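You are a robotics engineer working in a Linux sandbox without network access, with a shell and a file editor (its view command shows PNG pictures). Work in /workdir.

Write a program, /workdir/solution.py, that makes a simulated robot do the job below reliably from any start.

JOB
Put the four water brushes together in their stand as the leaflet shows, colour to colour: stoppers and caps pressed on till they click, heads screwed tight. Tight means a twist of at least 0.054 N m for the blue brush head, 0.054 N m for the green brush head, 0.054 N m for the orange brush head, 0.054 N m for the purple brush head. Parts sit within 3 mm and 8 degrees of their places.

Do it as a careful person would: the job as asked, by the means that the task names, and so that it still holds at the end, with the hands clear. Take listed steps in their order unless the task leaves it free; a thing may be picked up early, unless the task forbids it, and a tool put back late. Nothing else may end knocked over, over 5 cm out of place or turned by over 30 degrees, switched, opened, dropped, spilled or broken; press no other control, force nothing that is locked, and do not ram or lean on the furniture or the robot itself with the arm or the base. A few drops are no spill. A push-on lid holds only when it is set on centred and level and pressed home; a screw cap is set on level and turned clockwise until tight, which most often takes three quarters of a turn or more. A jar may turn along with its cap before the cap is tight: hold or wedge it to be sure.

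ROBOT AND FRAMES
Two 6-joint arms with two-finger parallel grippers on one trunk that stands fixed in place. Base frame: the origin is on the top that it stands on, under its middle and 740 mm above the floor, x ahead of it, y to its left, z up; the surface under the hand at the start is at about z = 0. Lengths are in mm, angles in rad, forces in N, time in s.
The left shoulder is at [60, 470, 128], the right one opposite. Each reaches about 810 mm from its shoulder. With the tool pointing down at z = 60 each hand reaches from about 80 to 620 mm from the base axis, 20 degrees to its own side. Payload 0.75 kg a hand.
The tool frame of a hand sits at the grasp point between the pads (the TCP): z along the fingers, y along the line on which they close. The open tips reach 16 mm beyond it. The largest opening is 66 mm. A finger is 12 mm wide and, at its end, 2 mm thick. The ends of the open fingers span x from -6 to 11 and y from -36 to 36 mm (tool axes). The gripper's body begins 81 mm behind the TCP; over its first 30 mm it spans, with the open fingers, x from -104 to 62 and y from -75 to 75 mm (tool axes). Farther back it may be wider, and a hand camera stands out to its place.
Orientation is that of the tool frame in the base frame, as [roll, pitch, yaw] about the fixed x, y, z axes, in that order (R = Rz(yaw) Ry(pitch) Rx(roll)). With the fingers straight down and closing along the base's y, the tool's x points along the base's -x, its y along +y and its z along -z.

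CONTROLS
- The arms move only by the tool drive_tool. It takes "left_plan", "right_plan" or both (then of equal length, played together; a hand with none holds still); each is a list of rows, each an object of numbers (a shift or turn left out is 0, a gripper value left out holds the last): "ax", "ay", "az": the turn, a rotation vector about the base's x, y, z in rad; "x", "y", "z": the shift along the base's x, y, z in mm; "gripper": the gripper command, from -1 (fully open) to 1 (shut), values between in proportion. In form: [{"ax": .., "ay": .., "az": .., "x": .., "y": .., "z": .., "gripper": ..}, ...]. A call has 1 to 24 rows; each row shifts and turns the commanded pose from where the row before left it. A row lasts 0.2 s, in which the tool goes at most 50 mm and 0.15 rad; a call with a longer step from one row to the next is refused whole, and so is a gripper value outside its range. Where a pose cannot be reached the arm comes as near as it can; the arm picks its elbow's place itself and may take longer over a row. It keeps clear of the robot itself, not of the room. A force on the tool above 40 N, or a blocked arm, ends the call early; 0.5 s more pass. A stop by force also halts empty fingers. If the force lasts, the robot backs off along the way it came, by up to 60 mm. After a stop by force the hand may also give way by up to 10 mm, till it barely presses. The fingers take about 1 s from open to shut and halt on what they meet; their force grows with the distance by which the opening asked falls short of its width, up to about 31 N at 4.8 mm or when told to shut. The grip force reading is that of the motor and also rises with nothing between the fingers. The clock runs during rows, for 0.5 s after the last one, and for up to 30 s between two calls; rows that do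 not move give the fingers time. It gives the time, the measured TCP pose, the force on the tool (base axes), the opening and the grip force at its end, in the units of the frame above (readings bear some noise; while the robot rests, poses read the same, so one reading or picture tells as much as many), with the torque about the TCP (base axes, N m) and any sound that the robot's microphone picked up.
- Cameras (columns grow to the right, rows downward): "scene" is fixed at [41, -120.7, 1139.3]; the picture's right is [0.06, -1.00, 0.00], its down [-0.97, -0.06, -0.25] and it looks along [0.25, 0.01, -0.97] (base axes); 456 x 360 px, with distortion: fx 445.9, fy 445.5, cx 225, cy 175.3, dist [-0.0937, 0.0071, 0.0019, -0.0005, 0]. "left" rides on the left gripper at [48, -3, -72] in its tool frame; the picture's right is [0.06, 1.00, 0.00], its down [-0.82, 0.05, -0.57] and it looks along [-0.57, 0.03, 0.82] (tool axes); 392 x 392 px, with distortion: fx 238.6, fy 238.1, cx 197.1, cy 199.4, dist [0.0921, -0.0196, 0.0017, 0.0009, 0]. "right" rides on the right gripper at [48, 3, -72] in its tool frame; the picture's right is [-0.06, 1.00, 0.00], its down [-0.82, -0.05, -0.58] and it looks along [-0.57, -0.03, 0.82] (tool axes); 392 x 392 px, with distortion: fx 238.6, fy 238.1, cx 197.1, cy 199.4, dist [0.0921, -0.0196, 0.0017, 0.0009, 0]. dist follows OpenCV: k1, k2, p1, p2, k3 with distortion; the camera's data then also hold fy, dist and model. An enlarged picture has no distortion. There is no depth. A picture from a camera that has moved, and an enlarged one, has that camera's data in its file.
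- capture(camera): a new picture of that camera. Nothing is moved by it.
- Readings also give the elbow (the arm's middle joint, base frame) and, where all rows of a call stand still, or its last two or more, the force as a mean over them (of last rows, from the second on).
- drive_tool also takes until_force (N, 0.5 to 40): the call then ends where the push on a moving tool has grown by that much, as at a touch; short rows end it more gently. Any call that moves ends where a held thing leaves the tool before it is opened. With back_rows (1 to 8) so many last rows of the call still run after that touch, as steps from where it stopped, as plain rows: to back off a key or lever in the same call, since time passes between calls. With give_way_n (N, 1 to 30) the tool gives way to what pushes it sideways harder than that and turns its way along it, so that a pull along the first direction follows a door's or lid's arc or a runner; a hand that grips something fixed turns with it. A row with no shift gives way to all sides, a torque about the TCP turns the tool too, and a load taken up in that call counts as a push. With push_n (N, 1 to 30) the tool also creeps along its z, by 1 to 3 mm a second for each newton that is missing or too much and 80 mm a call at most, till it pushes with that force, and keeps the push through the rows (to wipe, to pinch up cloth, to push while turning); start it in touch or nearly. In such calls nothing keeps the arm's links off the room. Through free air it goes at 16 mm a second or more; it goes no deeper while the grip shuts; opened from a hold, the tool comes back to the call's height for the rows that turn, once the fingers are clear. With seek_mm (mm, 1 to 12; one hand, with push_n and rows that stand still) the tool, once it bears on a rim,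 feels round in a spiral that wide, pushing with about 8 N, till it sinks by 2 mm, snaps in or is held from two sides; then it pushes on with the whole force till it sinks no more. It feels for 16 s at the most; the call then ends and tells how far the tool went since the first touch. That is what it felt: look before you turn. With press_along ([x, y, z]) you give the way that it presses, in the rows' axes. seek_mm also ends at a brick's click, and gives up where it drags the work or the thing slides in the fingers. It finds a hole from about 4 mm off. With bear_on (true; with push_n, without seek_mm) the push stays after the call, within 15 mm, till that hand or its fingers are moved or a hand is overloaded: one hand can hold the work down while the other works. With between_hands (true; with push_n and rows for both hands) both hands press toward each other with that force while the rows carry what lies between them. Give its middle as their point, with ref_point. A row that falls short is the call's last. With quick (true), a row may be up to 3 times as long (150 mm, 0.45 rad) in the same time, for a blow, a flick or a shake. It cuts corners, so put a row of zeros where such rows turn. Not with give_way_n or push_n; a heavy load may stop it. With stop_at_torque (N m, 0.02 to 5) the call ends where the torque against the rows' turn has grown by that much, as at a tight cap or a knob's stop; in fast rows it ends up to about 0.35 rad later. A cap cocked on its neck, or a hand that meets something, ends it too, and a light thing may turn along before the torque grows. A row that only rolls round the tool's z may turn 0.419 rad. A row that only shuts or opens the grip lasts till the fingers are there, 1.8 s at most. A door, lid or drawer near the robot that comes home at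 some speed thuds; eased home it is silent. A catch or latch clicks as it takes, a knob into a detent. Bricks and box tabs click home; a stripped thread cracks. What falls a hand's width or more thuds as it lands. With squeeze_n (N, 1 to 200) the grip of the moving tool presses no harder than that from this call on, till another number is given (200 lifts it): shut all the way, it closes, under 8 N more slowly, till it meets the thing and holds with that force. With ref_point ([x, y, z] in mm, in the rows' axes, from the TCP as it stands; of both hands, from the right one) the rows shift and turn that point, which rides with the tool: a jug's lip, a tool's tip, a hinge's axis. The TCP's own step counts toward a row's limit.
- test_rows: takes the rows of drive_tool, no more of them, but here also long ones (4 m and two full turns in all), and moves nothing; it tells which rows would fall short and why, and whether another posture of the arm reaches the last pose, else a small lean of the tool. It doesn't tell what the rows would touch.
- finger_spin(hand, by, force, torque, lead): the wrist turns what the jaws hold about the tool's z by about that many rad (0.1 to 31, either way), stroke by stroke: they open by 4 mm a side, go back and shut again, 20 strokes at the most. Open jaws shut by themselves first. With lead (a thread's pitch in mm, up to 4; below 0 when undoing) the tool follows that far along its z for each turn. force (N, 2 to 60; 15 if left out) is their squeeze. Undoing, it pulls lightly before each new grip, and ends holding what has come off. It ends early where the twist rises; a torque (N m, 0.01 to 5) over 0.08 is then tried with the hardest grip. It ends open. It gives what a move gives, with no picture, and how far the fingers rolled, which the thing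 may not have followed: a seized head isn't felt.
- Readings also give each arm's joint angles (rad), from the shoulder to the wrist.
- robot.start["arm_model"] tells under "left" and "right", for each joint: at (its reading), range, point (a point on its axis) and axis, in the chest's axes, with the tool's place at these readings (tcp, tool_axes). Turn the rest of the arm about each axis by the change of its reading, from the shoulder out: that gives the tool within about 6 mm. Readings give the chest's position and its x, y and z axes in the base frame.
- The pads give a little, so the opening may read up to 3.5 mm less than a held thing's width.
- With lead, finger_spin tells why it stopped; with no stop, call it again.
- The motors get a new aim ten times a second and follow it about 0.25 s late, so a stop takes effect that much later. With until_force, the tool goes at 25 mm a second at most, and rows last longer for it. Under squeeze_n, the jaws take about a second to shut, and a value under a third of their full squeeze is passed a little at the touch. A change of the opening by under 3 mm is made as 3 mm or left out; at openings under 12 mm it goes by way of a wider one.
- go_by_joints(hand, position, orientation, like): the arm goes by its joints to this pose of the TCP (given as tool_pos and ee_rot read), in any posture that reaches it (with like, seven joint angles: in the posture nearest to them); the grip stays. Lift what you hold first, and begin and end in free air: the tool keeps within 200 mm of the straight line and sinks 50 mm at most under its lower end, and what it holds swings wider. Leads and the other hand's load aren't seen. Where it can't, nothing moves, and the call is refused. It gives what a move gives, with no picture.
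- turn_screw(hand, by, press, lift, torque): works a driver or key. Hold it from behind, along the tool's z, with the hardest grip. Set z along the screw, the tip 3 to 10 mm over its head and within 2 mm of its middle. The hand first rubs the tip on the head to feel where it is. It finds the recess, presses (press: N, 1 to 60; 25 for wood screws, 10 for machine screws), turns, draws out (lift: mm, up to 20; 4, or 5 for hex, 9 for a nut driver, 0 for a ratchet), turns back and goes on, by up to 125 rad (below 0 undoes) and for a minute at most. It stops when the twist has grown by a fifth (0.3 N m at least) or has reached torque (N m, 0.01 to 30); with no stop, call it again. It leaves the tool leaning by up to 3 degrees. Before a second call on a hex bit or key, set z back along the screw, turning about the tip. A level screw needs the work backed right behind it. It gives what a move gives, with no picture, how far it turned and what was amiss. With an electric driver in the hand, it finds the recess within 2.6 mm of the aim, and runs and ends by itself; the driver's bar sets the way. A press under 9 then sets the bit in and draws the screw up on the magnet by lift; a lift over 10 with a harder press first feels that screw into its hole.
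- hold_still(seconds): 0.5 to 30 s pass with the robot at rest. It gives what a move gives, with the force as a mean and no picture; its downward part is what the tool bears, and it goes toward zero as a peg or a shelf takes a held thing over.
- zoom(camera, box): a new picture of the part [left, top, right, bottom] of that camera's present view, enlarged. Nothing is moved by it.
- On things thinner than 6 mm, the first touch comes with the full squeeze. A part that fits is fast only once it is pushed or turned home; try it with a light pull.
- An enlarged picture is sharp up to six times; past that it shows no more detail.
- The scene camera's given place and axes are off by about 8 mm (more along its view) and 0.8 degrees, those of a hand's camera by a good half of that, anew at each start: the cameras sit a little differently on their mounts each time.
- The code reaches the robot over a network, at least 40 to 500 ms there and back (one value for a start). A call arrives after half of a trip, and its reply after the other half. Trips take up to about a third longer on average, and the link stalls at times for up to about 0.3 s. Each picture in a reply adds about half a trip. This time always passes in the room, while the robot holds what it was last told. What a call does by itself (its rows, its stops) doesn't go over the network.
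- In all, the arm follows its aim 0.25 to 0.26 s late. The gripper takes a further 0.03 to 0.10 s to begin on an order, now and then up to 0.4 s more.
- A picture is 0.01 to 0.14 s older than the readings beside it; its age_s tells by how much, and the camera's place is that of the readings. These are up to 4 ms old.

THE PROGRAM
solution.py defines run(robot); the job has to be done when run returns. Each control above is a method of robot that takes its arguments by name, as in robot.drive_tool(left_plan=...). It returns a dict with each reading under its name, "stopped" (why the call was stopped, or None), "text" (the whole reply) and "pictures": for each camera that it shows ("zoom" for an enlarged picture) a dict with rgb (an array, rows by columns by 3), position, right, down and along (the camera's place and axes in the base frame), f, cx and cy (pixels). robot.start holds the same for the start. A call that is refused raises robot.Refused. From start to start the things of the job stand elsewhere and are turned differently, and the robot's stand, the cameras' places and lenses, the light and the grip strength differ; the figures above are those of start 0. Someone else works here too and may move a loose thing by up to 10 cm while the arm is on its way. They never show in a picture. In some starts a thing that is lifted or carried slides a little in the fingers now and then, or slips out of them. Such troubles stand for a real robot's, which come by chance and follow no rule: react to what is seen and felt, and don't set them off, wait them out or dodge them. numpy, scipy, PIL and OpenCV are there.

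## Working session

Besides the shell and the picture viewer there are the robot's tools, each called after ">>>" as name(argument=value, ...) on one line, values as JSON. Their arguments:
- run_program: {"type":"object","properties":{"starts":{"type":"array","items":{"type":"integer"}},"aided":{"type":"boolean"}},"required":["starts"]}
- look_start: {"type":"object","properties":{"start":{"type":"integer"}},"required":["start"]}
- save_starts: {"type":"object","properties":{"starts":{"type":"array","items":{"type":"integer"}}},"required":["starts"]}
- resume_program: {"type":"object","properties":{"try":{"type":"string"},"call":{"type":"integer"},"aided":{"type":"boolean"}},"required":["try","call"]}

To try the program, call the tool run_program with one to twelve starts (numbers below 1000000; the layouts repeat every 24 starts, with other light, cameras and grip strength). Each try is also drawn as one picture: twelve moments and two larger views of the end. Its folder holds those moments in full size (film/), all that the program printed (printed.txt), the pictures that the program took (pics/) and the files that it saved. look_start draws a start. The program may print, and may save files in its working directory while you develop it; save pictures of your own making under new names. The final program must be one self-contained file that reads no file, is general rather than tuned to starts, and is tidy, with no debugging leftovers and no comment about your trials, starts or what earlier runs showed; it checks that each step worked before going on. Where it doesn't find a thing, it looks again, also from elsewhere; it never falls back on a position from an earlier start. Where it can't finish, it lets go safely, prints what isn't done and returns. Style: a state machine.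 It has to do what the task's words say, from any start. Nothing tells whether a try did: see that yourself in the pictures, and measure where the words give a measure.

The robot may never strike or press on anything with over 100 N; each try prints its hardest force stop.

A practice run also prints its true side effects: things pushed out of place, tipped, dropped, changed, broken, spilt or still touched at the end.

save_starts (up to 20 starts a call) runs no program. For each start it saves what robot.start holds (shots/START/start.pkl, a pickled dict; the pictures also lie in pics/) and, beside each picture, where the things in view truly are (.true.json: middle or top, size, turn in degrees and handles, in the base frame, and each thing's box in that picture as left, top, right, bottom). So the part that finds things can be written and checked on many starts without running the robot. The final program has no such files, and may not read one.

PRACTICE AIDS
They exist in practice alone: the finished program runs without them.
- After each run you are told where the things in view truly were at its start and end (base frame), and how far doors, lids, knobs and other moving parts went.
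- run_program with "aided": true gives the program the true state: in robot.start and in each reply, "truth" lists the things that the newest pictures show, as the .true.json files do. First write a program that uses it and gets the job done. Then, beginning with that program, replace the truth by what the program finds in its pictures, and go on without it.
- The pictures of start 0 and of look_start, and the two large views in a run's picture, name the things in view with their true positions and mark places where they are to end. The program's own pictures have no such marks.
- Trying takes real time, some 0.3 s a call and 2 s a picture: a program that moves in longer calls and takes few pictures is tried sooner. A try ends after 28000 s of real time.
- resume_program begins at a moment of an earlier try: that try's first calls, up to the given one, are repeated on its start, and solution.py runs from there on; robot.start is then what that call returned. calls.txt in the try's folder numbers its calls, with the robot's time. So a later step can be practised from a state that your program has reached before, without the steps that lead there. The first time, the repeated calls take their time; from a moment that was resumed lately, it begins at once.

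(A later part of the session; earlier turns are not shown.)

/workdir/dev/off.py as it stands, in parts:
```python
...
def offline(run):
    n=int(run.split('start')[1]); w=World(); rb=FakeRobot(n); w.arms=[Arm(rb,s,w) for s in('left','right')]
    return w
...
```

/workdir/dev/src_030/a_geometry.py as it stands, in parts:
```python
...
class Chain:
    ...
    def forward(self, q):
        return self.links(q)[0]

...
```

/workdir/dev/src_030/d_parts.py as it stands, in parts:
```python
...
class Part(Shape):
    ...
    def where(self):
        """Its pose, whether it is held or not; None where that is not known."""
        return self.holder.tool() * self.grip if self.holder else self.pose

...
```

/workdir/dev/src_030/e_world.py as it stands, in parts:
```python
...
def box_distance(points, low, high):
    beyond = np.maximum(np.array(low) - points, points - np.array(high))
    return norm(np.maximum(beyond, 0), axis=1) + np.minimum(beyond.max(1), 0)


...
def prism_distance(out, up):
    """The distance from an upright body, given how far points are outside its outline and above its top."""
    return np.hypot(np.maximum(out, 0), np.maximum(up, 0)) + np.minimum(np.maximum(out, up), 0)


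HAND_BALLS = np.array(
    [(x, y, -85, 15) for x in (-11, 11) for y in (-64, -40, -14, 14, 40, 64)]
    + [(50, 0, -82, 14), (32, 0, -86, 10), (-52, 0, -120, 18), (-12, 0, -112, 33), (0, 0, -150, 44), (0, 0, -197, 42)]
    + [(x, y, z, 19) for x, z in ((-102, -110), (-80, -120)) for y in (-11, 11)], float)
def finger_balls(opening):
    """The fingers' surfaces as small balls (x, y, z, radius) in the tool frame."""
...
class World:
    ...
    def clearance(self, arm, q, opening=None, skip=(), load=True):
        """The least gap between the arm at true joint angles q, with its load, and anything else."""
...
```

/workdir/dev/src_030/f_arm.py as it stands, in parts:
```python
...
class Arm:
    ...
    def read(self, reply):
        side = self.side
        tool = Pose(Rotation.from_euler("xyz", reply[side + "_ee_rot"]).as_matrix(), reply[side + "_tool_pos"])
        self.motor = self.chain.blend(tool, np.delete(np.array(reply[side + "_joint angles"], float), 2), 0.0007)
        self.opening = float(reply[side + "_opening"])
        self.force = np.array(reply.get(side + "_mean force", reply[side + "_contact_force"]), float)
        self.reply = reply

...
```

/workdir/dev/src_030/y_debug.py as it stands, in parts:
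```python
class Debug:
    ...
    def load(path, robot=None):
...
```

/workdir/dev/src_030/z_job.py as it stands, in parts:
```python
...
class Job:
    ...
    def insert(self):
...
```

View /workdir/my/m.png

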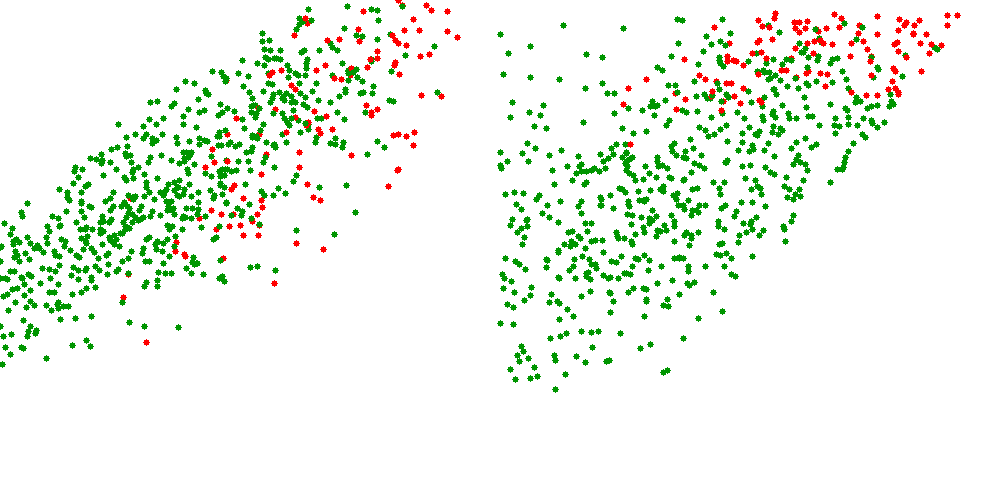

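```bash
cd /workdir/dev; cat > /tmp/t.py <<'E'
import sys; sys.path.insert(0,'/workdir/dev')
from off import *
from scipy.optimize import minimize
np.set_printoptions(precision=1,suppress=True,linewidth=200)
d=pickle.load(open('/workdir/runs/031_start42/guard.pkl','rb'))
w=offline('x_start42'); arm=w.arms[1]; w.floor=0
Q=np.array([q for q,t in d]); bad=np.array(["body" in t for q,t in d])
T=[arm.chain.forward(q) for q in Q]; S=arm.chain.shoulder*[1,1,0]
def pts(b): return np.array([t(b[:,:3]) for t in T])-S, b[:,3]
def fit(name,b,f,x0):
    P,r=pts(b); g=lambda x:(f(P.reshape(-1,3),x).reshape(len(P),-1)-r).min(1)
    loss=lambda x:np.log1p(np.exp(np.clip(np.where(bad,1,-1)*g(x)/3,-30,30))).sum()
    x=minimize(loss,x0,method='Nelder-Mead',options=dict(maxfev=500)).x; G=g(x)
    print(name,x,'errors',((G<0)!=bad).sum(),'worst',G[bad].max().round(),G[~bad].min().round())
for nm,b in (('open66',np.vstack([finger_balls(66),HAND_BALLS])),('open21',np.vstack([finger_balls(21),HAND_BALLS])),('body',HAND_BALLS)):
    b=np.vstack([b[:-len(HAND_BALLS)][::1],HAND_BALLS])
    fit(nm+' box',b,lambda p,x:box_distance(p,(-100,-x[1],-50),(x[0],x[1],x[2]))-x[3],[100,100,80,10])
    fit(nm+' cyl',b,lambda p,x:prism_distance(np.hypot(p[:,0]-x[0],p[:,1])-x[1],p[:,2]-x[2]),[5,120,80])
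E
python3 /tmp/t.py
```

```text
open66 box [16.3 15.8 43.5 90.5] errors 19 worst 9.0 -8.0
open66 cyl [ -1.9 109.   81.5] errors 19 worst 5.0 -7.0
open21 box [ 13.4  10.7  23.1 108.2] errors 40 worst 14.0 -19.0
open21 cyl [  1.7 113.2  83.9] errors 41 worst 14.0 -13.0
body box [ -6.2 -11.9 112.3 113.8] errors 65 worst 38.0 -19.0
body cyl [ -0.6 103.7 136.8] errors 67 worst 38.0 -20.0
```

```bash
cd /workdir/dev; cat >> /tmp/t.py <<'E'
E
python3 - <<'E'
s=open('/tmp/t.py').read()
s=s[:s.index("for nm,b in")]+'''
b=np.vstack([finger_balls(66),HAND_BALLS])
cone=lambda p,x:prism_distance((np.hypot(p[:,0],p[:,1])-x[0])*np.cos(x[2]/100)+p[:,2]*np.sin(x[2]/100),p[:,2]-x[1])
fit('cone',b,cone,[120,90,20])
def octa(p,x):
    u,v=np.abs(p[:,:2]).T; return prism_distance((np.maximum(np.maximum(u,v),(u+v)/2**.5+3.5)-x[0])*np.cos(x[2]/100)+p[:,2]*np.sin(x[2]/100),p[:,2]-x[1])
fit('octa',b,octa,[120,90,20])
b=np.vstack([finger_balls(21),HAND_BALLS])
for q in ([0.39,-0.11,2.63,0.62,0.93,0.74],[0.52,-0.18,2.64,0.51,0.85,0.96],[0.24,0.05,2.6,0.74,1.09,-2.66],[-0.4,-0.33,2.78,0.65,0.63,1.47],[0.63,-0.24,2.65,0.4,0.81,1.14],[0.15,-0.06,2.46,-0.16,0.95,-0.49],[-0.19,-0.13,2.52,0.21,0.9,2.05]):
    q=np.array(q); t=arm.chain.forward(q); p=t(b[:,:3])-S; g=prism_distance(np.hypot(p[:,0],p[:,1])-109,p[:,2]-81)-b[:,3]
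    print(q,t.p,g.min().round(),b[g.argmin()],w.clearance(arm,q,21,['table']))
'''
open('/tmp/t.py','w').write(s)
E
python3 /tmp/t.py
```

```text
cone [100.9  80.7  -9.6] errors 18 worst 7.0 -6.0
octa [ 95.9  80.2 -14.7] errors 21 worst 4.0 -10.0
[ 0.4 -0.1  2.6  0.6  0.9  0.7] [ 176.8 -321.4   15.9] 2.0 [-11. -64. -85.  15.] 16.2770560073633
[ 0.5 -0.2  2.6  0.5  0.8  1. ] [ 175.7 -319.4   16. ] 3.0 [-11. -64. -85.  15.] 17.189990778162482
[ 0.2  0.1  2.6  0.7  1.1 -2.7] [ 171.9 -319.7   17. ] 0.0 [-11.  64. -85.  15.] 16.49854902546315
[-0.4 -0.3  2.8  0.7  0.6  1.5] [ 254.7 -475.    16. ] -2.0 [-102.  -11. -110.   19.] 12.372625034241992
[ 0.6 -0.2  2.6  0.4  0.8  1.1] [ 172.1 -318.5   18.8] 5.0 [-11. -64. -85.  15.] 14.665394424552616
[ 0.1 -0.1  2.5 -0.2  0.9 -0.5] [ 265.9 -465.1   15.8] 56.0 [ 25.   30.5 -40.   10. ] 58.80555824648097
[-0.2 -0.1  2.5  0.2  0.9  2. ] [ 260.6 -475.4   18.8] 45.0 [-102.  -11. -110.   19.] 15.773943387453983
```

```bash
cd /workdir && wc -l dev/src/*.py
```

```text
   195 dev/src/a_geometry.py
   251 dev/src/b_vision.py
   105 dev/src/c_stand.py
    77 dev/src/d2_furniture.py
   236 dev/src/d_parts.py
   184 dev/src/e_world.py
   390 dev/src/f_arm.py
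   241 dev/src/g_plans.py
   331 dev/src/h_eyes.py
    63 dev/src/y_debug.py
   379 dev/src/z_job.py
  2452 total
```

```bash
cd /workdir && cat dev/src/e_world.py && cat dev/build.py
```

```text
# ---------------------------------------------------------------- what the arms must keep clear of

def box_distance(points, low, high):
    beyond = np.maximum(np.array(low) - points, points - np.array(high))
    return norm(np.maximum(beyond, 0), axis=1) + np.minimum(beyond.max(1), 0)


def rod_distances(points, starts, ends):
    """Distances of points (rows) from line segments (columns)."""
    span = ends - starts
    offset = points[:, None] - starts
    t = np.clip((offset * span).sum(2) / ((span ** 2).sum(1) + 1e-9), 0, 1)
    return norm(offset - t[..., None] * span, axis=2)


def prism_distance(out, up):
    """The distance from an upright body, given how far points are outside its outline and above its top."""
    return np.hypot(np.maximum(out, 0), np.maximum(up, 0)) + np.minimum(np.maximum(out, up), 0)


HAND_BALLS = np.array(
    [(x, y, -85, 15) for x in (-11, 11) for y in (-64, -40, -14, 14, 40, 64)]
    + [(50, 0, -82, 14), (32, 0, -86, 10), (-52, 0, -120, 18), (-12, 0, -112, 33), (0, 0, -150, 44), (0, 0, -197, 42)]
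    + [(x, y, z, 19) for x, z in ((-102, -110), (-80, -120)) for y in (-11, 11)], float)


def finger_balls(opening):
    """The fingers' surfaces as small balls (x, y, z, radius) in the tool frame."""
    rows = []
    for z in (15.5, 12, 8, 4, 0, -6, -13, -21, -30, -40, -52, -64):
        back = np.interp(z, (-64, -40, 0, 16), (-22, -26, -8, -1.5))
        front = np.interp(z, (-64, -40, 0, 16), (26, 31, 11, 6.5))
        thick = np.interp(z, (-64, -40, -20, 0, 16), (27, 26, 19, 10, 2))
        r = 0.5 if z > 10 else min(0.3 * thick, 6)
        margin = np.clip((4 - z) / 10, 0, 4)
        rows += [(x, side * (opening / 2 + y), z, r + margin) for side in (1, -1) for y in (r, thick - r)
                 for x in (back + r, (back + front) / 2, front - r)]
    return np.array(rows)


class World:
    """The room, which is fixed, and the things on the table as far as they are known."""
    BACK_WALL, SIDE_WALL = 665.0, -612.0
    LOW_THINGS, TALL_THINGS = ((230, 378, 0), (720, 1500, 40)), ((450, 450, 0), (720, 1500, 270))  # of other work

    def __init__(self):
        self.stand_shape, self.board_shape, self.leaflet_shape = StandShape(), BoardShape(), LeafletShape()
        self.stand = None
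        self.board = None
        self.leaflet = None
        self.parts = {(kind, colour): Part(kind, colour) for kind in KINDS for colour in COLOURS}
        self.arms = []
        self.floor = 70.0

    def known(self):
        return [part for part in self.parts.values() if part.pose is not None]

    def loose(self):
        return [part for part in self.known() if not part.placed]

    def below(self, part):
        """The parts of the same brush that go on before it."""
        return [self.parts[kind, part.colour] for kind in KINDS[:KINDS.index(part.kind)]]

    def hole(self, colour):
        return self.stand * Pose(p=(StandShape.HOLE_X[colour], 0, StandShape.FLOOR))

    def seat(self, part):
        """Its pose in the finished brush."""
        barrel = self.parts["barrel", part.colour]
        base = barrel.pose if barrel.placed and barrel is not part else self.hole(part.colour)
        return base * Pose(p=SEAT[part.kind] * Z)

    def neighbours(self, part, within):
        """The loose parts that lie near one, the nearest first."""
        balls = part.balls(part.pose)
        gaps = {other: (other.distance(balls[:, :3]) - balls[:, 3]).min() for other in self.loose() if other is not part}
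        return sorted((other for other in gaps if gaps[other] < within), key=gaps.get)

    def nearest_arm(self, point):
        return min(self.arms, key=lambda arm: norm(point - arm.chain.shoulder))

    def stack(self, parts):
        """The shape of parts that stand on each other, in the frame of the lowest."""
        base = parts[0].pose.inverse()
        pieces = [(base * part.pose)(piece) for part in parts for piece in part.pieces]
        return Shape(parts[0].colour, pieces, parts[0].seams, StandShape.TOP + 2)

    def move_brush(self, colour, pose):
        """Gives a barrel a new pose; what sits on it goes along."""
        change = pose * self.parts["barrel", colour].pose.inverse()
        for part in self.known():
            if part.placed and part.colour == colour:
                part.pose = change * part.pose

    def move_stand(self, pose):
        change, self.stand = pose * (self.stand or pose).inverse(), pose
        for part in self.known():
            if part.placed:
                part.pose = change * part.pose

    def height_of(self, part, pose):
        """How far a part's underside is above the table or the board."""
        rings = [pose(piece).reshape(-1, 40, 3) for piece in part.pieces]
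        return min(ring[:, 2].min() - self.level_at(ring.mean(0)) for piece in rings for ring in piece)

    def rested(self, part, pose, eye):
        """A pose from a single view, moved along the line of sight till it is not below the ground."""
        sight = part.centre(pose) - eye
        return pose.shifted(sight * np.clip(-self.height_of(part, pose), 0, 8) / sight[2])

    def level_at(self, point):
        """The height of what a point of the table is covered with."""
        on_board = self.board is not None and (np.abs(self.board.local(point)[:2]) < (95, 80)).all()
        return BoardShape.TOP if on_board else 0.0

    def leaflet_distance(self, points):
        pose, half = (self.leaflet, LeafletShape.HALF + 8) if self.leaflet else (flat_pose(420, 0, 0), 340)
        x, y, z = pose.local(points).T
        front = z * np.sin(LeafletShape.LEAN) - x * np.cos(LeafletShape.LEAN)
        return np.maximum(np.maximum(front, z - LeafletShape.HEIGHT), np.abs(y) - half) - 3

    def distance(self, points, arm, skip=()):
        """How far points are from the nearest thing other than the given arm and the skipped things."""
        x, y, z = points.T
        back = max(self.BACK_WALL, self.leaflet(self.leaflet_shape.corners)[:, 0].max() if self.leaflet else 0)
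        found = [back - x, y - self.SIDE_WALL, self.leaflet_distance(points), prism_distance(np.hypot(x, y) - 54, z - 62)]
        round_part = [55 - part.distance(points) for part in self.loose() if part in skip]  # where one lies, the table is free
        found += [np.max([box_distance(points, *self.LOW_THINGS), *round_part], 0), box_distance(points, *self.TALL_THINGS)]
        if "table" not in skip:
            found.append(z - self.floor)
        if self.stand and "stand" not in skip:
            found += [box_distance(self.stand.local(points), low - 20 * Z, high) for low, high in (StandShape.BLOCK, StandShape.PLATE)]
        if self.board and "board" not in skip:
            found.append(self.board_shape.distance(self.board.local(points)))
        rods = [((0, 0, 60), (0, 0, 130), 42), ((0, 0, 130), (-110, 0, 800), 36)]
        for other in self.arms:
            u, v = np.abs(points - other.chain.shoulder)[:, :2].T
            plate = np.maximum(np.maximum(u, v) - 103, (u + v) / np.sqrt(2) - 99.5)
            found += [prism_distance(plate, z - 12), prism_distance(np.hypot(u, v) - 66, z - 80)]
            if other is not arm and "arms" not in skip:
                rods += other.rods()
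        starts, ends, radii = (np.array(column, float) for column in zip(*rods))
        found.append((rod_distances(points, starts, ends) - radii).min(1))
        low, high = points.min(0) - 130, points.max(0) + 130
        found += [part.distance(points) for part in self.known()
                  if part not in skip and (part.pose.p > low).all() and (part.pose.p < high).all()]
        return np.min(found, 0)

    def clearance(self, arm, q, opening=None, skip=(), load=True):
        """The least gap between the arm at true joint angles q, with its load, and anything else."""
        tool, joints, axes = arm.chain.links(q)
        shoulder, elbow, wrist = joints[1:4]
        balls = np.vstack([arm.hand_balls(opening)] + ([arm.load.balls(arm.load.grip)] if load and arm.load else []))
        hand = tool(balls[:, :3])
        forearm = wrist + np.outer((0.17, 0.33, 0.55, 0.78, 1.0), elbow - wrist)
        upper = shoulder + np.outer((0.65, 1.0), 0.962 * (elbow - shoulder) - 0.191 * np.cross(axes[1], elbow - shoulder))
        gaps = self.distance(np.vstack([hand, forearm, upper]), arm, skip) - np.r_[balls[:, 3], 42, 42, 32, 32, 44, 32, 32]
        own = rod_distances(hand, np.array([shoulder - 60 * Z, shoulder]), np.array([shoulder + 30 * Z, elbow]))
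        return float(min(gaps.min(), (own - [88, 40] - balls[:, 3:]).min()))

    def table_view(self, view):
        """The view without the things that bear colours but are no loose parts."""
        things = [self.stand(box_corners(StandShape.BLOCK[0] + 6 * Z, StandShape.BLOCK[1])),
                  box_corners((230, 420, 0), (720, 1500, 40)), box_corners((-200, -900, 0), (800, self.SIDE_WALL, 300))]
        if self.leaflet:
            things.append(self.leaflet(self.leaflet_shape.corners))
        things += [corners for part in self.known() if part.placed for corners in part.corners()]
        return view.without(things, 2)

    def view_of(self, view, point, wanted=()):
        """The view without what hides the wanted parts at a point, or has their colour."""
        far = view.camera.local(point)[2]
        things = [finger for arm in self.arms if arm is not view.arm for finger in arm.fingers()]
        for part in wanted[:1]:
            things += [self.stand(mark) for mark in self.stand_shape.marks(part.colour, self.stand.local(view.camera.p))]
        for other in self.parts.values():
            where = other.where()
            if other not in wanted and where is not None:
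                if any(other.colour == part.colour for part in wanted) or view.camera.local(other.centre(where))[2] < far - 8:
                    things += other.corners(where)
        return view.without(things)
import glob,sys,os
final='final' in sys.argv; main=[a for a in sys.argv[1:] if a.endswith('.py')]
fs=sorted(glob.glob('/workdir/dev/src/*.py'))
if final: fs=[f for f in fs if 'y_debug' not in f]
s=''.join(open(f).read() for f in fs)+''.join('\n\n'+open(f).read() for f in main)
if final: s=''.join(l for l in s.splitlines(True) if '#DBG' not in l)
open('/workdir/dev/lib.py' if 'lib' in sys.argv else '/workdir/solution.py','w').write(s)
compile(s,'solution.py','exec')
```

```bash
cd /workdir && cat dev/src/f_arm.py
```

```text
# ---------------------------------------------------------------- one arm

class Trouble(Exception):
    """A step did not work out; the state machine decides what follows."""


class StandMoved(Trouble):
    """The stand is not where it was."""


class Arm:
    """An arm, with what is known about the gap between its readings and its true pose.

    'Motor' angles are those that the readings give; 'true' angles are those of the links.
    """
    ERROR_SPREAD = np.r_[[0.02, 0.012, 0.012, 0.04, 0.04, 0.04], [0.001, 0.002, 0.008, 0.008], [4.0] * 3, [0.007] * 3]
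    GIVE = np.array([2.5, 2.5, 2.3, 9.5, 9.5, 20.0]) / 1000
    FRICTION = np.array([4.2, 2.4, 2.4, 1.8, 1.6, 4.0]) / 1000
    GEAR_FRICTION = 0.46

    def __init__(self, robot, side, world):
        start = robot.start
        self.robot, self.side, self.world = robot, side, world
        self.chain = Chain(start["arm_model"][side], start["chest position"])
        self.errors = np.zeros(len(self.ERROR_SPREAD))
        self.other = None
        self.load = None
        self.sounds = ""
        self.ball_cache = {}
        self.read(start)
        picture = start["pictures"][side]
        self.lens = {key: picture[key] for key in ("f", "cx", "cy", "dist")}
        self.frame = np.array(picture["rgb"].shape[1::-1], float)
        self.mount = self.chain.forward(self.motor).inverse() * self.camera_pose(picture)
        self.command = self.motor - self.droop(self.motor)
        self.bias = np.zeros(6)
        self.swinging = False

    @staticmethod
    def camera_pose(picture):
        U, _, V = np.linalg.svd(np.array([picture["right"], picture["down"], picture["along"]], float).T)
        return Pose(U @ V, picture["position"])

    def read(self, reply):
        side = self.side
        tool = Pose(Rotation.from_euler("xyz", reply[side + "_ee_rot"]).as_matrix(), reply[side + "_tool_pos"])
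        self.motor = self.chain.blend(tool, np.delete(np.array(reply[side + "_joint angles"], float), 2), 0.0007)
        self.opening = float(reply[side + "_opening"])
        self.force = np.array(reply.get(side + "_mean force", reply[side + "_contact_force"]), float)
        self.reply = reply

    # -- calibrated model

    def offsets(self, q, errors=None):
        errors = self.errors if errors is None else errors
        return errors[:6] + np.r_[0, errors[6:10], 0] * self.chain.weight_torque(q)

    def true_angles(self, motor=None):
        motor = self.motor if motor is None else motor
        return motor + self.offsets(motor)

    def motor_angles(self, q):
        return q - self.offsets(q - self.errors[:6])

    def tool(self):
        return self.chain.forward(self.true_angles())

    def camera_mount(self, errors=None):
        return self.mount.nudged((self.errors if errors is None else errors)[10:])

    def camera(self, motor, errors):
        return self.chain.forward(motor + self.offsets(motor, errors)) * self.camera_mount(errors)

    # -- shape

    def hand_balls(self, opening=None):
        key = round(self.opening if opening is None else opening)
        if key not in self.ball_cache:
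            self.ball_cache[key] = np.vstack([finger_balls(key), HAND_BALLS + [0, 0, 0, 4]])
        return self.ball_cache[key]

    def fingers(self):
        return [self.tool()(finger) for finger in finger_outline(self.opening)]

    def rods(self):
        tool, joints, _ = self.chain.links(self.true_angles())
        return [(joints[1], joints[2], 75), (joints[2], joints[3], 50), (joints[3], tool.p, 50),
                (tool([0, -60, -85]), tool([0, 60, -85]), 35), (tool([50, 0, -85]), tool([-100, 0, -115]), 35)]

    # -- pictures

    def look(self, points=None, margin=0.0):
        """A picture of the hand camera: all of its view, or enlarged to the given points."""
        if self.swinging:
            self.call("hold_still", seconds=0.5)
        box = np.r_[0, 0, self.frame]
        if points is not None:
            local = (self.tool() * self.camera_mount()).local(points)
            flat = local[:, :2] / np.maximum(local[:, 2:], 1.0)
            pixels = flat * (1 + self.lens["dist"][0] * np.minimum((flat ** 2).sum(1, keepdims=True), 1.5))
            pixels = np.clip(pixels * self.lens["f"] + [self.lens["cx"], self.lens["cy"]], 0, self.frame)
            half = np.ptp(pixels, axis=0).max() / 2 + margin * self.lens["f"] / max(local[:, 2].mean(), 40)
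            half = np.clip(half, self.frame.min() / 12, self.frame.min() / 2)
            middle = np.clip((pixels.min(0) + pixels.max(0)) / 2, half, self.frame - half)
            box = np.r_[middle - half, middle + half]
        reply = self.robot.zoom(camera=self.side, box=[int(round(v)) for v in box])
        picture = reply["pictures"]["zoom"]
        self.motor = self.chain.blend(self.camera_pose(picture) * self.mount.inverse(), self.motor, 0.002)
        view = View(picture, self.tool() * self.camera_mount(), self.tool(), self.opening)
        view.arm, view.motor = self, self.motor.copy()
        DBG.view(view, picture, reply)  #DBG
        return view

    # -- motion

    def call(self, name, **arguments):
        reply = getattr(self.robot, name)(**arguments)
        self.read(reply)
        lines = reply["text"].splitlines()
        self.sounds += "".join(line for line in lines if line.startswith("heard"))
        reply["stopped"] = reply["stopped"] or next((line for line in lines if "out of reach" in line), None)
        self.swinging = name == "go_by_joints"
        DBG.call(self, name, arguments, reply)  #DBG
        return reply

    def droop(self, motor):
        return self.GIVE * self.chain.weight_torque(motor)

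    def friction(self, motor):
        return self.FRICTION + self.GEAR_FRICTION * np.abs(self.droop(motor))

    def forget_command(self):
        """After the robot has moved its aim by itself, takes the aim to be that of an arm at rest."""
        self.command, self.bias = self.motor - self.droop(self.motor), np.zeros(6)

    def swing(self, q):
        """Goes by the joints to true angles q, to within the joints' friction."""
        motor = self.motor_angles(q)
        command = np.clip(motor - self.droop(motor), self.chain.low + 0.01, self.chain.high - 0.01)
        tool = self.chain.forward(command)
        try:
            reply = self.call("go_by_joints", hand=self.side, position=tool.p.tolist(),
                              orientation=Rotation.from_matrix(tool.R).as_euler("xyz").tolist(),
                              like=np.insert(command, 2, 0).tolist())
        except self.robot.Refused:
            DBG.say("crawl", self.side, self.command, command)  #DBG
            reply = self.crawl(command)
        if reply["stopped"] or np.abs(self.motor - motor).max() > 0.12:
            DBG.say("short by", self.motor - motor)  #DBG
            self.forget_command()
            raise Trouble(f"a move fell short ({reply['stopped']})")
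        self.command, self.bias = command, np.zeros(6)

    def crawl(self, command):
        """Goes the straight way in joint space by rows."""
        count = 1 + int(np.abs(command - self.command) @ [20, 20, 16, 9, 9, 8])
        path = np.linspace(self.command, command, count + 1)[1:]
        for stretch in np.array_split(path, 1 + count // 23):
            reply = self.play(stretch)
            if reply["stopped"] or np.abs(self.motor - stretch[-1]).max() > 0.3:
                break
        return reply

    def play(self, commands, **options):
        """Sends joint commands as rows; the last row rests."""
        poses = [self.chain.forward(q) for q in [self.command, *commands]]
        rows = [dict(zip(("x", "y", "z", "ax", "ay", "az"), np.r_[b.p - a.p, turn_of(b.R @ a.R.T)].tolist()))
                for a, b in zip(poses, poses[1:])]
        reply = self.call("drive_tool", **{self.side + "_plan": rows + [{"x": 0}]}, **options)
        self.command = commands[-1]
        if reply["stopped"]:
            self.forget_command()
        return reply

    def glide(self, goal, pace=40.0, free=True, **options):
        """Moves the tool straight to a pose at pace mm/s; each joint's command leads by its friction."""
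        start, q = self.tool(), self.true_angles()
        step = start.step_to(goal)
        count = int(np.clip(np.ceil(max(norm(step[:3]) / (0.2 * pace), norm(step[3:]) / 0.06)) + 1, 2, 22))
        path = [self.motor]
        for t in np.arange(1, count + 1) / count:
            q = self.chain.nearest(start.nudged(step * (1.5 * t - 0.5 * t ** 3)), q)
            if q is None:
                raise Trouble("a pose is out of reach")
            path.append(self.motor_angles(q))
        commands, way = [], np.zeros(6)
        for before, now in zip(path, path[1:]):
            moving = np.abs(now - before) > 0.0008 / count
            way = np.where(moving, np.sign(now - before), way)
            commands.append(now - self.droop(now) + self.bias + way * self.friction(now))
        reply = self.play(commands, **options)
        if free:
            if reply["stopped"]:
                raise Trouble(f"a move was stopped ({reply['stopped']})")
            self.bias += 0.5 * np.clip(path[-1] - self.motor, -0.008, 0.008) * (way != 0)
        return reply

    def settle(self, goal, point, across, upward, tries=6):
        """Glides until a point of the tool is that near to its place, sideways and in height."""
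        for k in range(tries + 1):
            miss = goal(point) - self.tool()(point)
            DBG.miss.append((k, miss))  #DBG
            if norm(miss[:2]) < across * (1 + 0.15 * k) and abs(miss[2]) < upward and norm(self.tool().step_to(goal)[3:]) < 0.02:
                return True
            if k < tries:
                self.glide(goal)
        return False

    def push(self, goal, point, force):
        """Aims at a pose and, beyond it, as far as makes a point bear on what it touches with a force."""
        q = self.chain.nearest(goal, self.true_angles())
        if q is None:
            raise Trouble("a pose is out of reach")
        motor = self.motor_angles(q)
        torque = self.chain.jacobian(q).T @ np.r_[force, np.cross(point - goal.p, force)] / 1000
        command = motor - self.droop(motor) + self.GIVE * torque + np.tanh(torque / 0.5) * self.FRICTION
        steps = np.linspace(self.command, command, 7)[1:]
        return self.play([*steps, command])

    def relax(self):
        """Takes the strain out of the joints."""
        self.play(np.linspace(self.command, self.motor - self.droop(self.motor), 4)[1:])

    def draw_back(self, shifts):
        """Glides by that one of the shifts which leaves the most room, up to what a swing needs."""
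        tool, q, best, most = self.tool(), self.true_angles(), shifts[0], -np.inf
        for shift in shifts:
            there = self.chain.nearest(tool.shifted(shift), q)
            if there is not None and self.chain.room(there) > 0.03 and there[2] > 0.34 and np.abs(there - q).max() < 0.7:
                room = min(self.world.clearance(self, there), 30)
                best, most = (shift, room) if room > most + 2 else (best, most)
        self.glide(tool.shifted(best), 50, free=False)

    def twist(self, angle, step, **options):
        """Rolls the hand about its z by the last joint alone; returns how far it went and why it stopped."""
        start, roll = self.motor[5], np.eye(6)[5] * self.chain.sign[5]
        rows = min(23, int(np.ceil(abs(angle) / step)))
        reply = self.play([self.command + roll * a for a in np.linspace(0, angle, rows + 1)[1:]], **options)
        return (self.motor[5] - start) * roll[5], reply["stopped"]

    def set_opening(self, opening):
        if abs(opening - self.opening) > 1.5:
            self.call("drive_tool", **{self.side + "_plan": [{"gripper": float(np.clip(1 - opening / 33, -1, 1))}]})

    def shut(self, force):
        self.call("drive_tool", **{self.side + "_plan": [{"gripper": 1.0}, {"x": 0}, {"x": 0}]}, squeeze_n=force)

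    def way_is_clear(self, start, goal, gap):
        """Whether the straight way in joint space keeps the gap, or as much of it as its ends have."""
        ends = [self.chain.forward(q).p for q in (start, goal)]
        own = [self.world.clearance(self, q) for q in (start, goal)]
        steps = int(np.ceil(np.abs((goal - start) * [550, 550, 450, 220, 220, 120]).sum() / 22))
        for t in sorted(np.arange(1, steps) / steps, key=lambda t: abs(t - 0.5)):
            q = start + t * (goal - start)
            p = self.chain.forward(q).p
            need = min([gap] + [0.65 * o - 1 + 0.006 * gap * norm(p - end) for o, end in zip(own, ends)])
            if self.world.clearance(self, q) < need:
                return False
        return True

    def lifted(self, q, height):
        """A posture above q, drawn in towards the shoulder where it has to be."""
        tool = self.chain.forward(q)
        inward = unit((self.chain.shoulder - tool.p) * [1, 1, 0])
        for draw in (0, 40, 90, 150):
            found = self.chain.nearest(tool.shifted(height * Z + draw * inward), q)
            if found is not None and self.chain.room(found) > 0.03 and self.world.clearance(self, found) > 15:
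                return found
        return None

    def route(self, goal, gap):
        """Postures to go through, the goal last, or None."""
        start = self.true_angles()
        if self.way_is_clear(start, goal, gap):
            return [goal]
        ups, downs = ([v for v in (self.lifted(q, h) for h in (70, 150, 240)) if v is not None] for q in (start, goal))
        middles = [v for v in (self.lifted((start + goal) / 2, h) for h in (60, 140, 240)) if v is not None]
        hubs = [np.r_[q[0], -0.35, 1.55, q[3:]] for q in ((start + goal) / 2, goal, start)]
        known = {}

        def clear(a, b):
            key = (id(a), id(b))
            if key not in known:
                known[key] = self.way_is_clear(a, b, gap)
            return known[key]

        options = itertools.chain(([v] for v in middles + ups + downs + hubs), itertools.product(ups, downs),
                                  itertools.product(ups, hubs, downs))
        for vias in options:
            way = [start, *vias, goal]
            if all(self.world.clearance(self, v) > 15 for v in vias) and all(map(clear, way, way[1:])):
                return way[1:]
        return None

    def travel(self, goals):
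        """Goes to the first of the given postures that it can get to."""
        for goal in itertools.islice(goals, 6):
            if way := self.route(goal, 34) or self.route(goal, 22) or self.route(goal, 12):
                for q in way:
                    self.swing(q)
                return
        raise Trouble("no clear way")

    def visit(self, goals):
        """Travels after the other arm has made room."""
        self.other.park()
        self.travel(goals)

    def effort(self, q):
        return float(np.abs(q - self.true_angles()) @ [1, 1, 1, 0.45, 0.45, 0.3] + 0.25 * abs(q[3]))

    def look_postures(self, target, distance, directions, raised):
        """Clear postures in which the camera looks at a target: the best at a distance, then some from farther off.

        directions: (way of looking, cost) pairs. raised: how far above the picture's middle the target is.
        """
        mount = self.camera_mount().inverse()
        for more in (0, 55, 120):
            found = []
            for (direction, cost), roll in itertools.product(directions, range(0, 360, 30)):
                R = frame_along(direction, X) @ rot_z(rad(roll)) @ rot_x(-raised)
                tool = Pose(R, target - (distance + more) * unit(direction)) * mount
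                found += [(cost + self.effort(q), q) for q in self.chain.postures(tool, 0.15)]
            found.sort(key=lambda item: item[0])
            yield from itertools.islice((q for _, q in found if self.world.clearance(self, q) > 23), 2)

    def park(self):
        """Moves the arm out of the other one's way."""
        home = np.array([0.12, -0.3, 1.65, 0, 1.75, 0.1])
        if np.abs(self.true_angles() - home)[:3].max() > 0.1:
            self.travel([home])


def downward(most, cost=2.0):
    """Ways of looking down, with a cost that grows with the slant."""
    return [(-Z, 0.0)] + [(rot_z(a) @ rot_y(s) @ -Z, cost * s) for s in np.arange(0.2, most + 0.01, 0.2)
                          for a in rad(np.arange(0, 360, 45))]


class Calibration:
    """Fits the joint and camera errors of both arms, and the stand's pose, to sightings of the stand."""

    def __init__(self, world):
        self.world = world
        self.sightings = []
        self.places = []

    def add(self, view, fit, moved=False):
        if moved or not self.places:
            self.places.append(np.r_[fit.pose.p[:2], yaw_of(fit.pose)])
        floor = np.diag(np.repeat([0.3, 0.0012], 3) ** 2)
        covariance = np.linalg.inv(fit.information + np.diag(np.repeat([30, 0.2], 3) ** -2.0)) + floor
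        whiten = np.linalg.cholesky(np.linalg.inv(covariance)).T
        self.sightings.append((view.arm, view.motor, view.camera.inverse() * fit.pose, whiten, len(self.places) - 1))

    def update(self, view, fit):
        """Takes in a sighting; one that does not agree with the others shows that the stand was moved."""
        self.add(view, fit)
        if self.solve()[-1] > 14 and len(self.sightings) > 3:
            DBG.say("stand moved?", self.solve())  #DBG
            self.sightings.pop()
            self.add(view, fit, moved=True)
            self.solve()

    def misfits(self, x):
        arms = self.world.arms
        n = len(Arm.ERROR_SPREAD)
        errors = {arm: x[i * n:(i + 1) * n] * Arm.ERROR_SPREAD for i, arm in enumerate(arms)}
        places = [flat_pose(*place) for place in x[2 * n:].reshape(-1, 3)]
        return np.array([whiten @ (arm.camera(motor, errors[arm]) * seen).step_to(places[place])
                         for arm, motor, seen, whiten, place in self.sightings])

    def solve(self):
        """Returns how badly each sighting agrees with the result, in standard deviations."""
        arms, n = self.world.arms, len(Arm.ERROR_SPREAD)

        def residuals(x):
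            misfits = self.misfits(x)
            soften = (1 + (misfits ** 2).sum(1, keepdims=True) / 30) ** -0.4
            return np.r_[(misfits * soften).ravel(), x[:2 * n]]

        x = np.concatenate([arm.errors / Arm.ERROR_SPREAD for arm in arms] + self.places)
        x = least_squares(residuals, x, x_scale="jac", ftol=1e-4, max_nfev=25).x
        for i, arm in enumerate(arms):
            arm.errors = x[i * n:(i + 1) * n] * Arm.ERROR_SPREAD
        self.places = list(x[2 * n:].reshape(-1, 3))
        self.world.move_stand(flat_pose(*self.places[-1]))
        return norm(self.misfits(x), axis=1)
```

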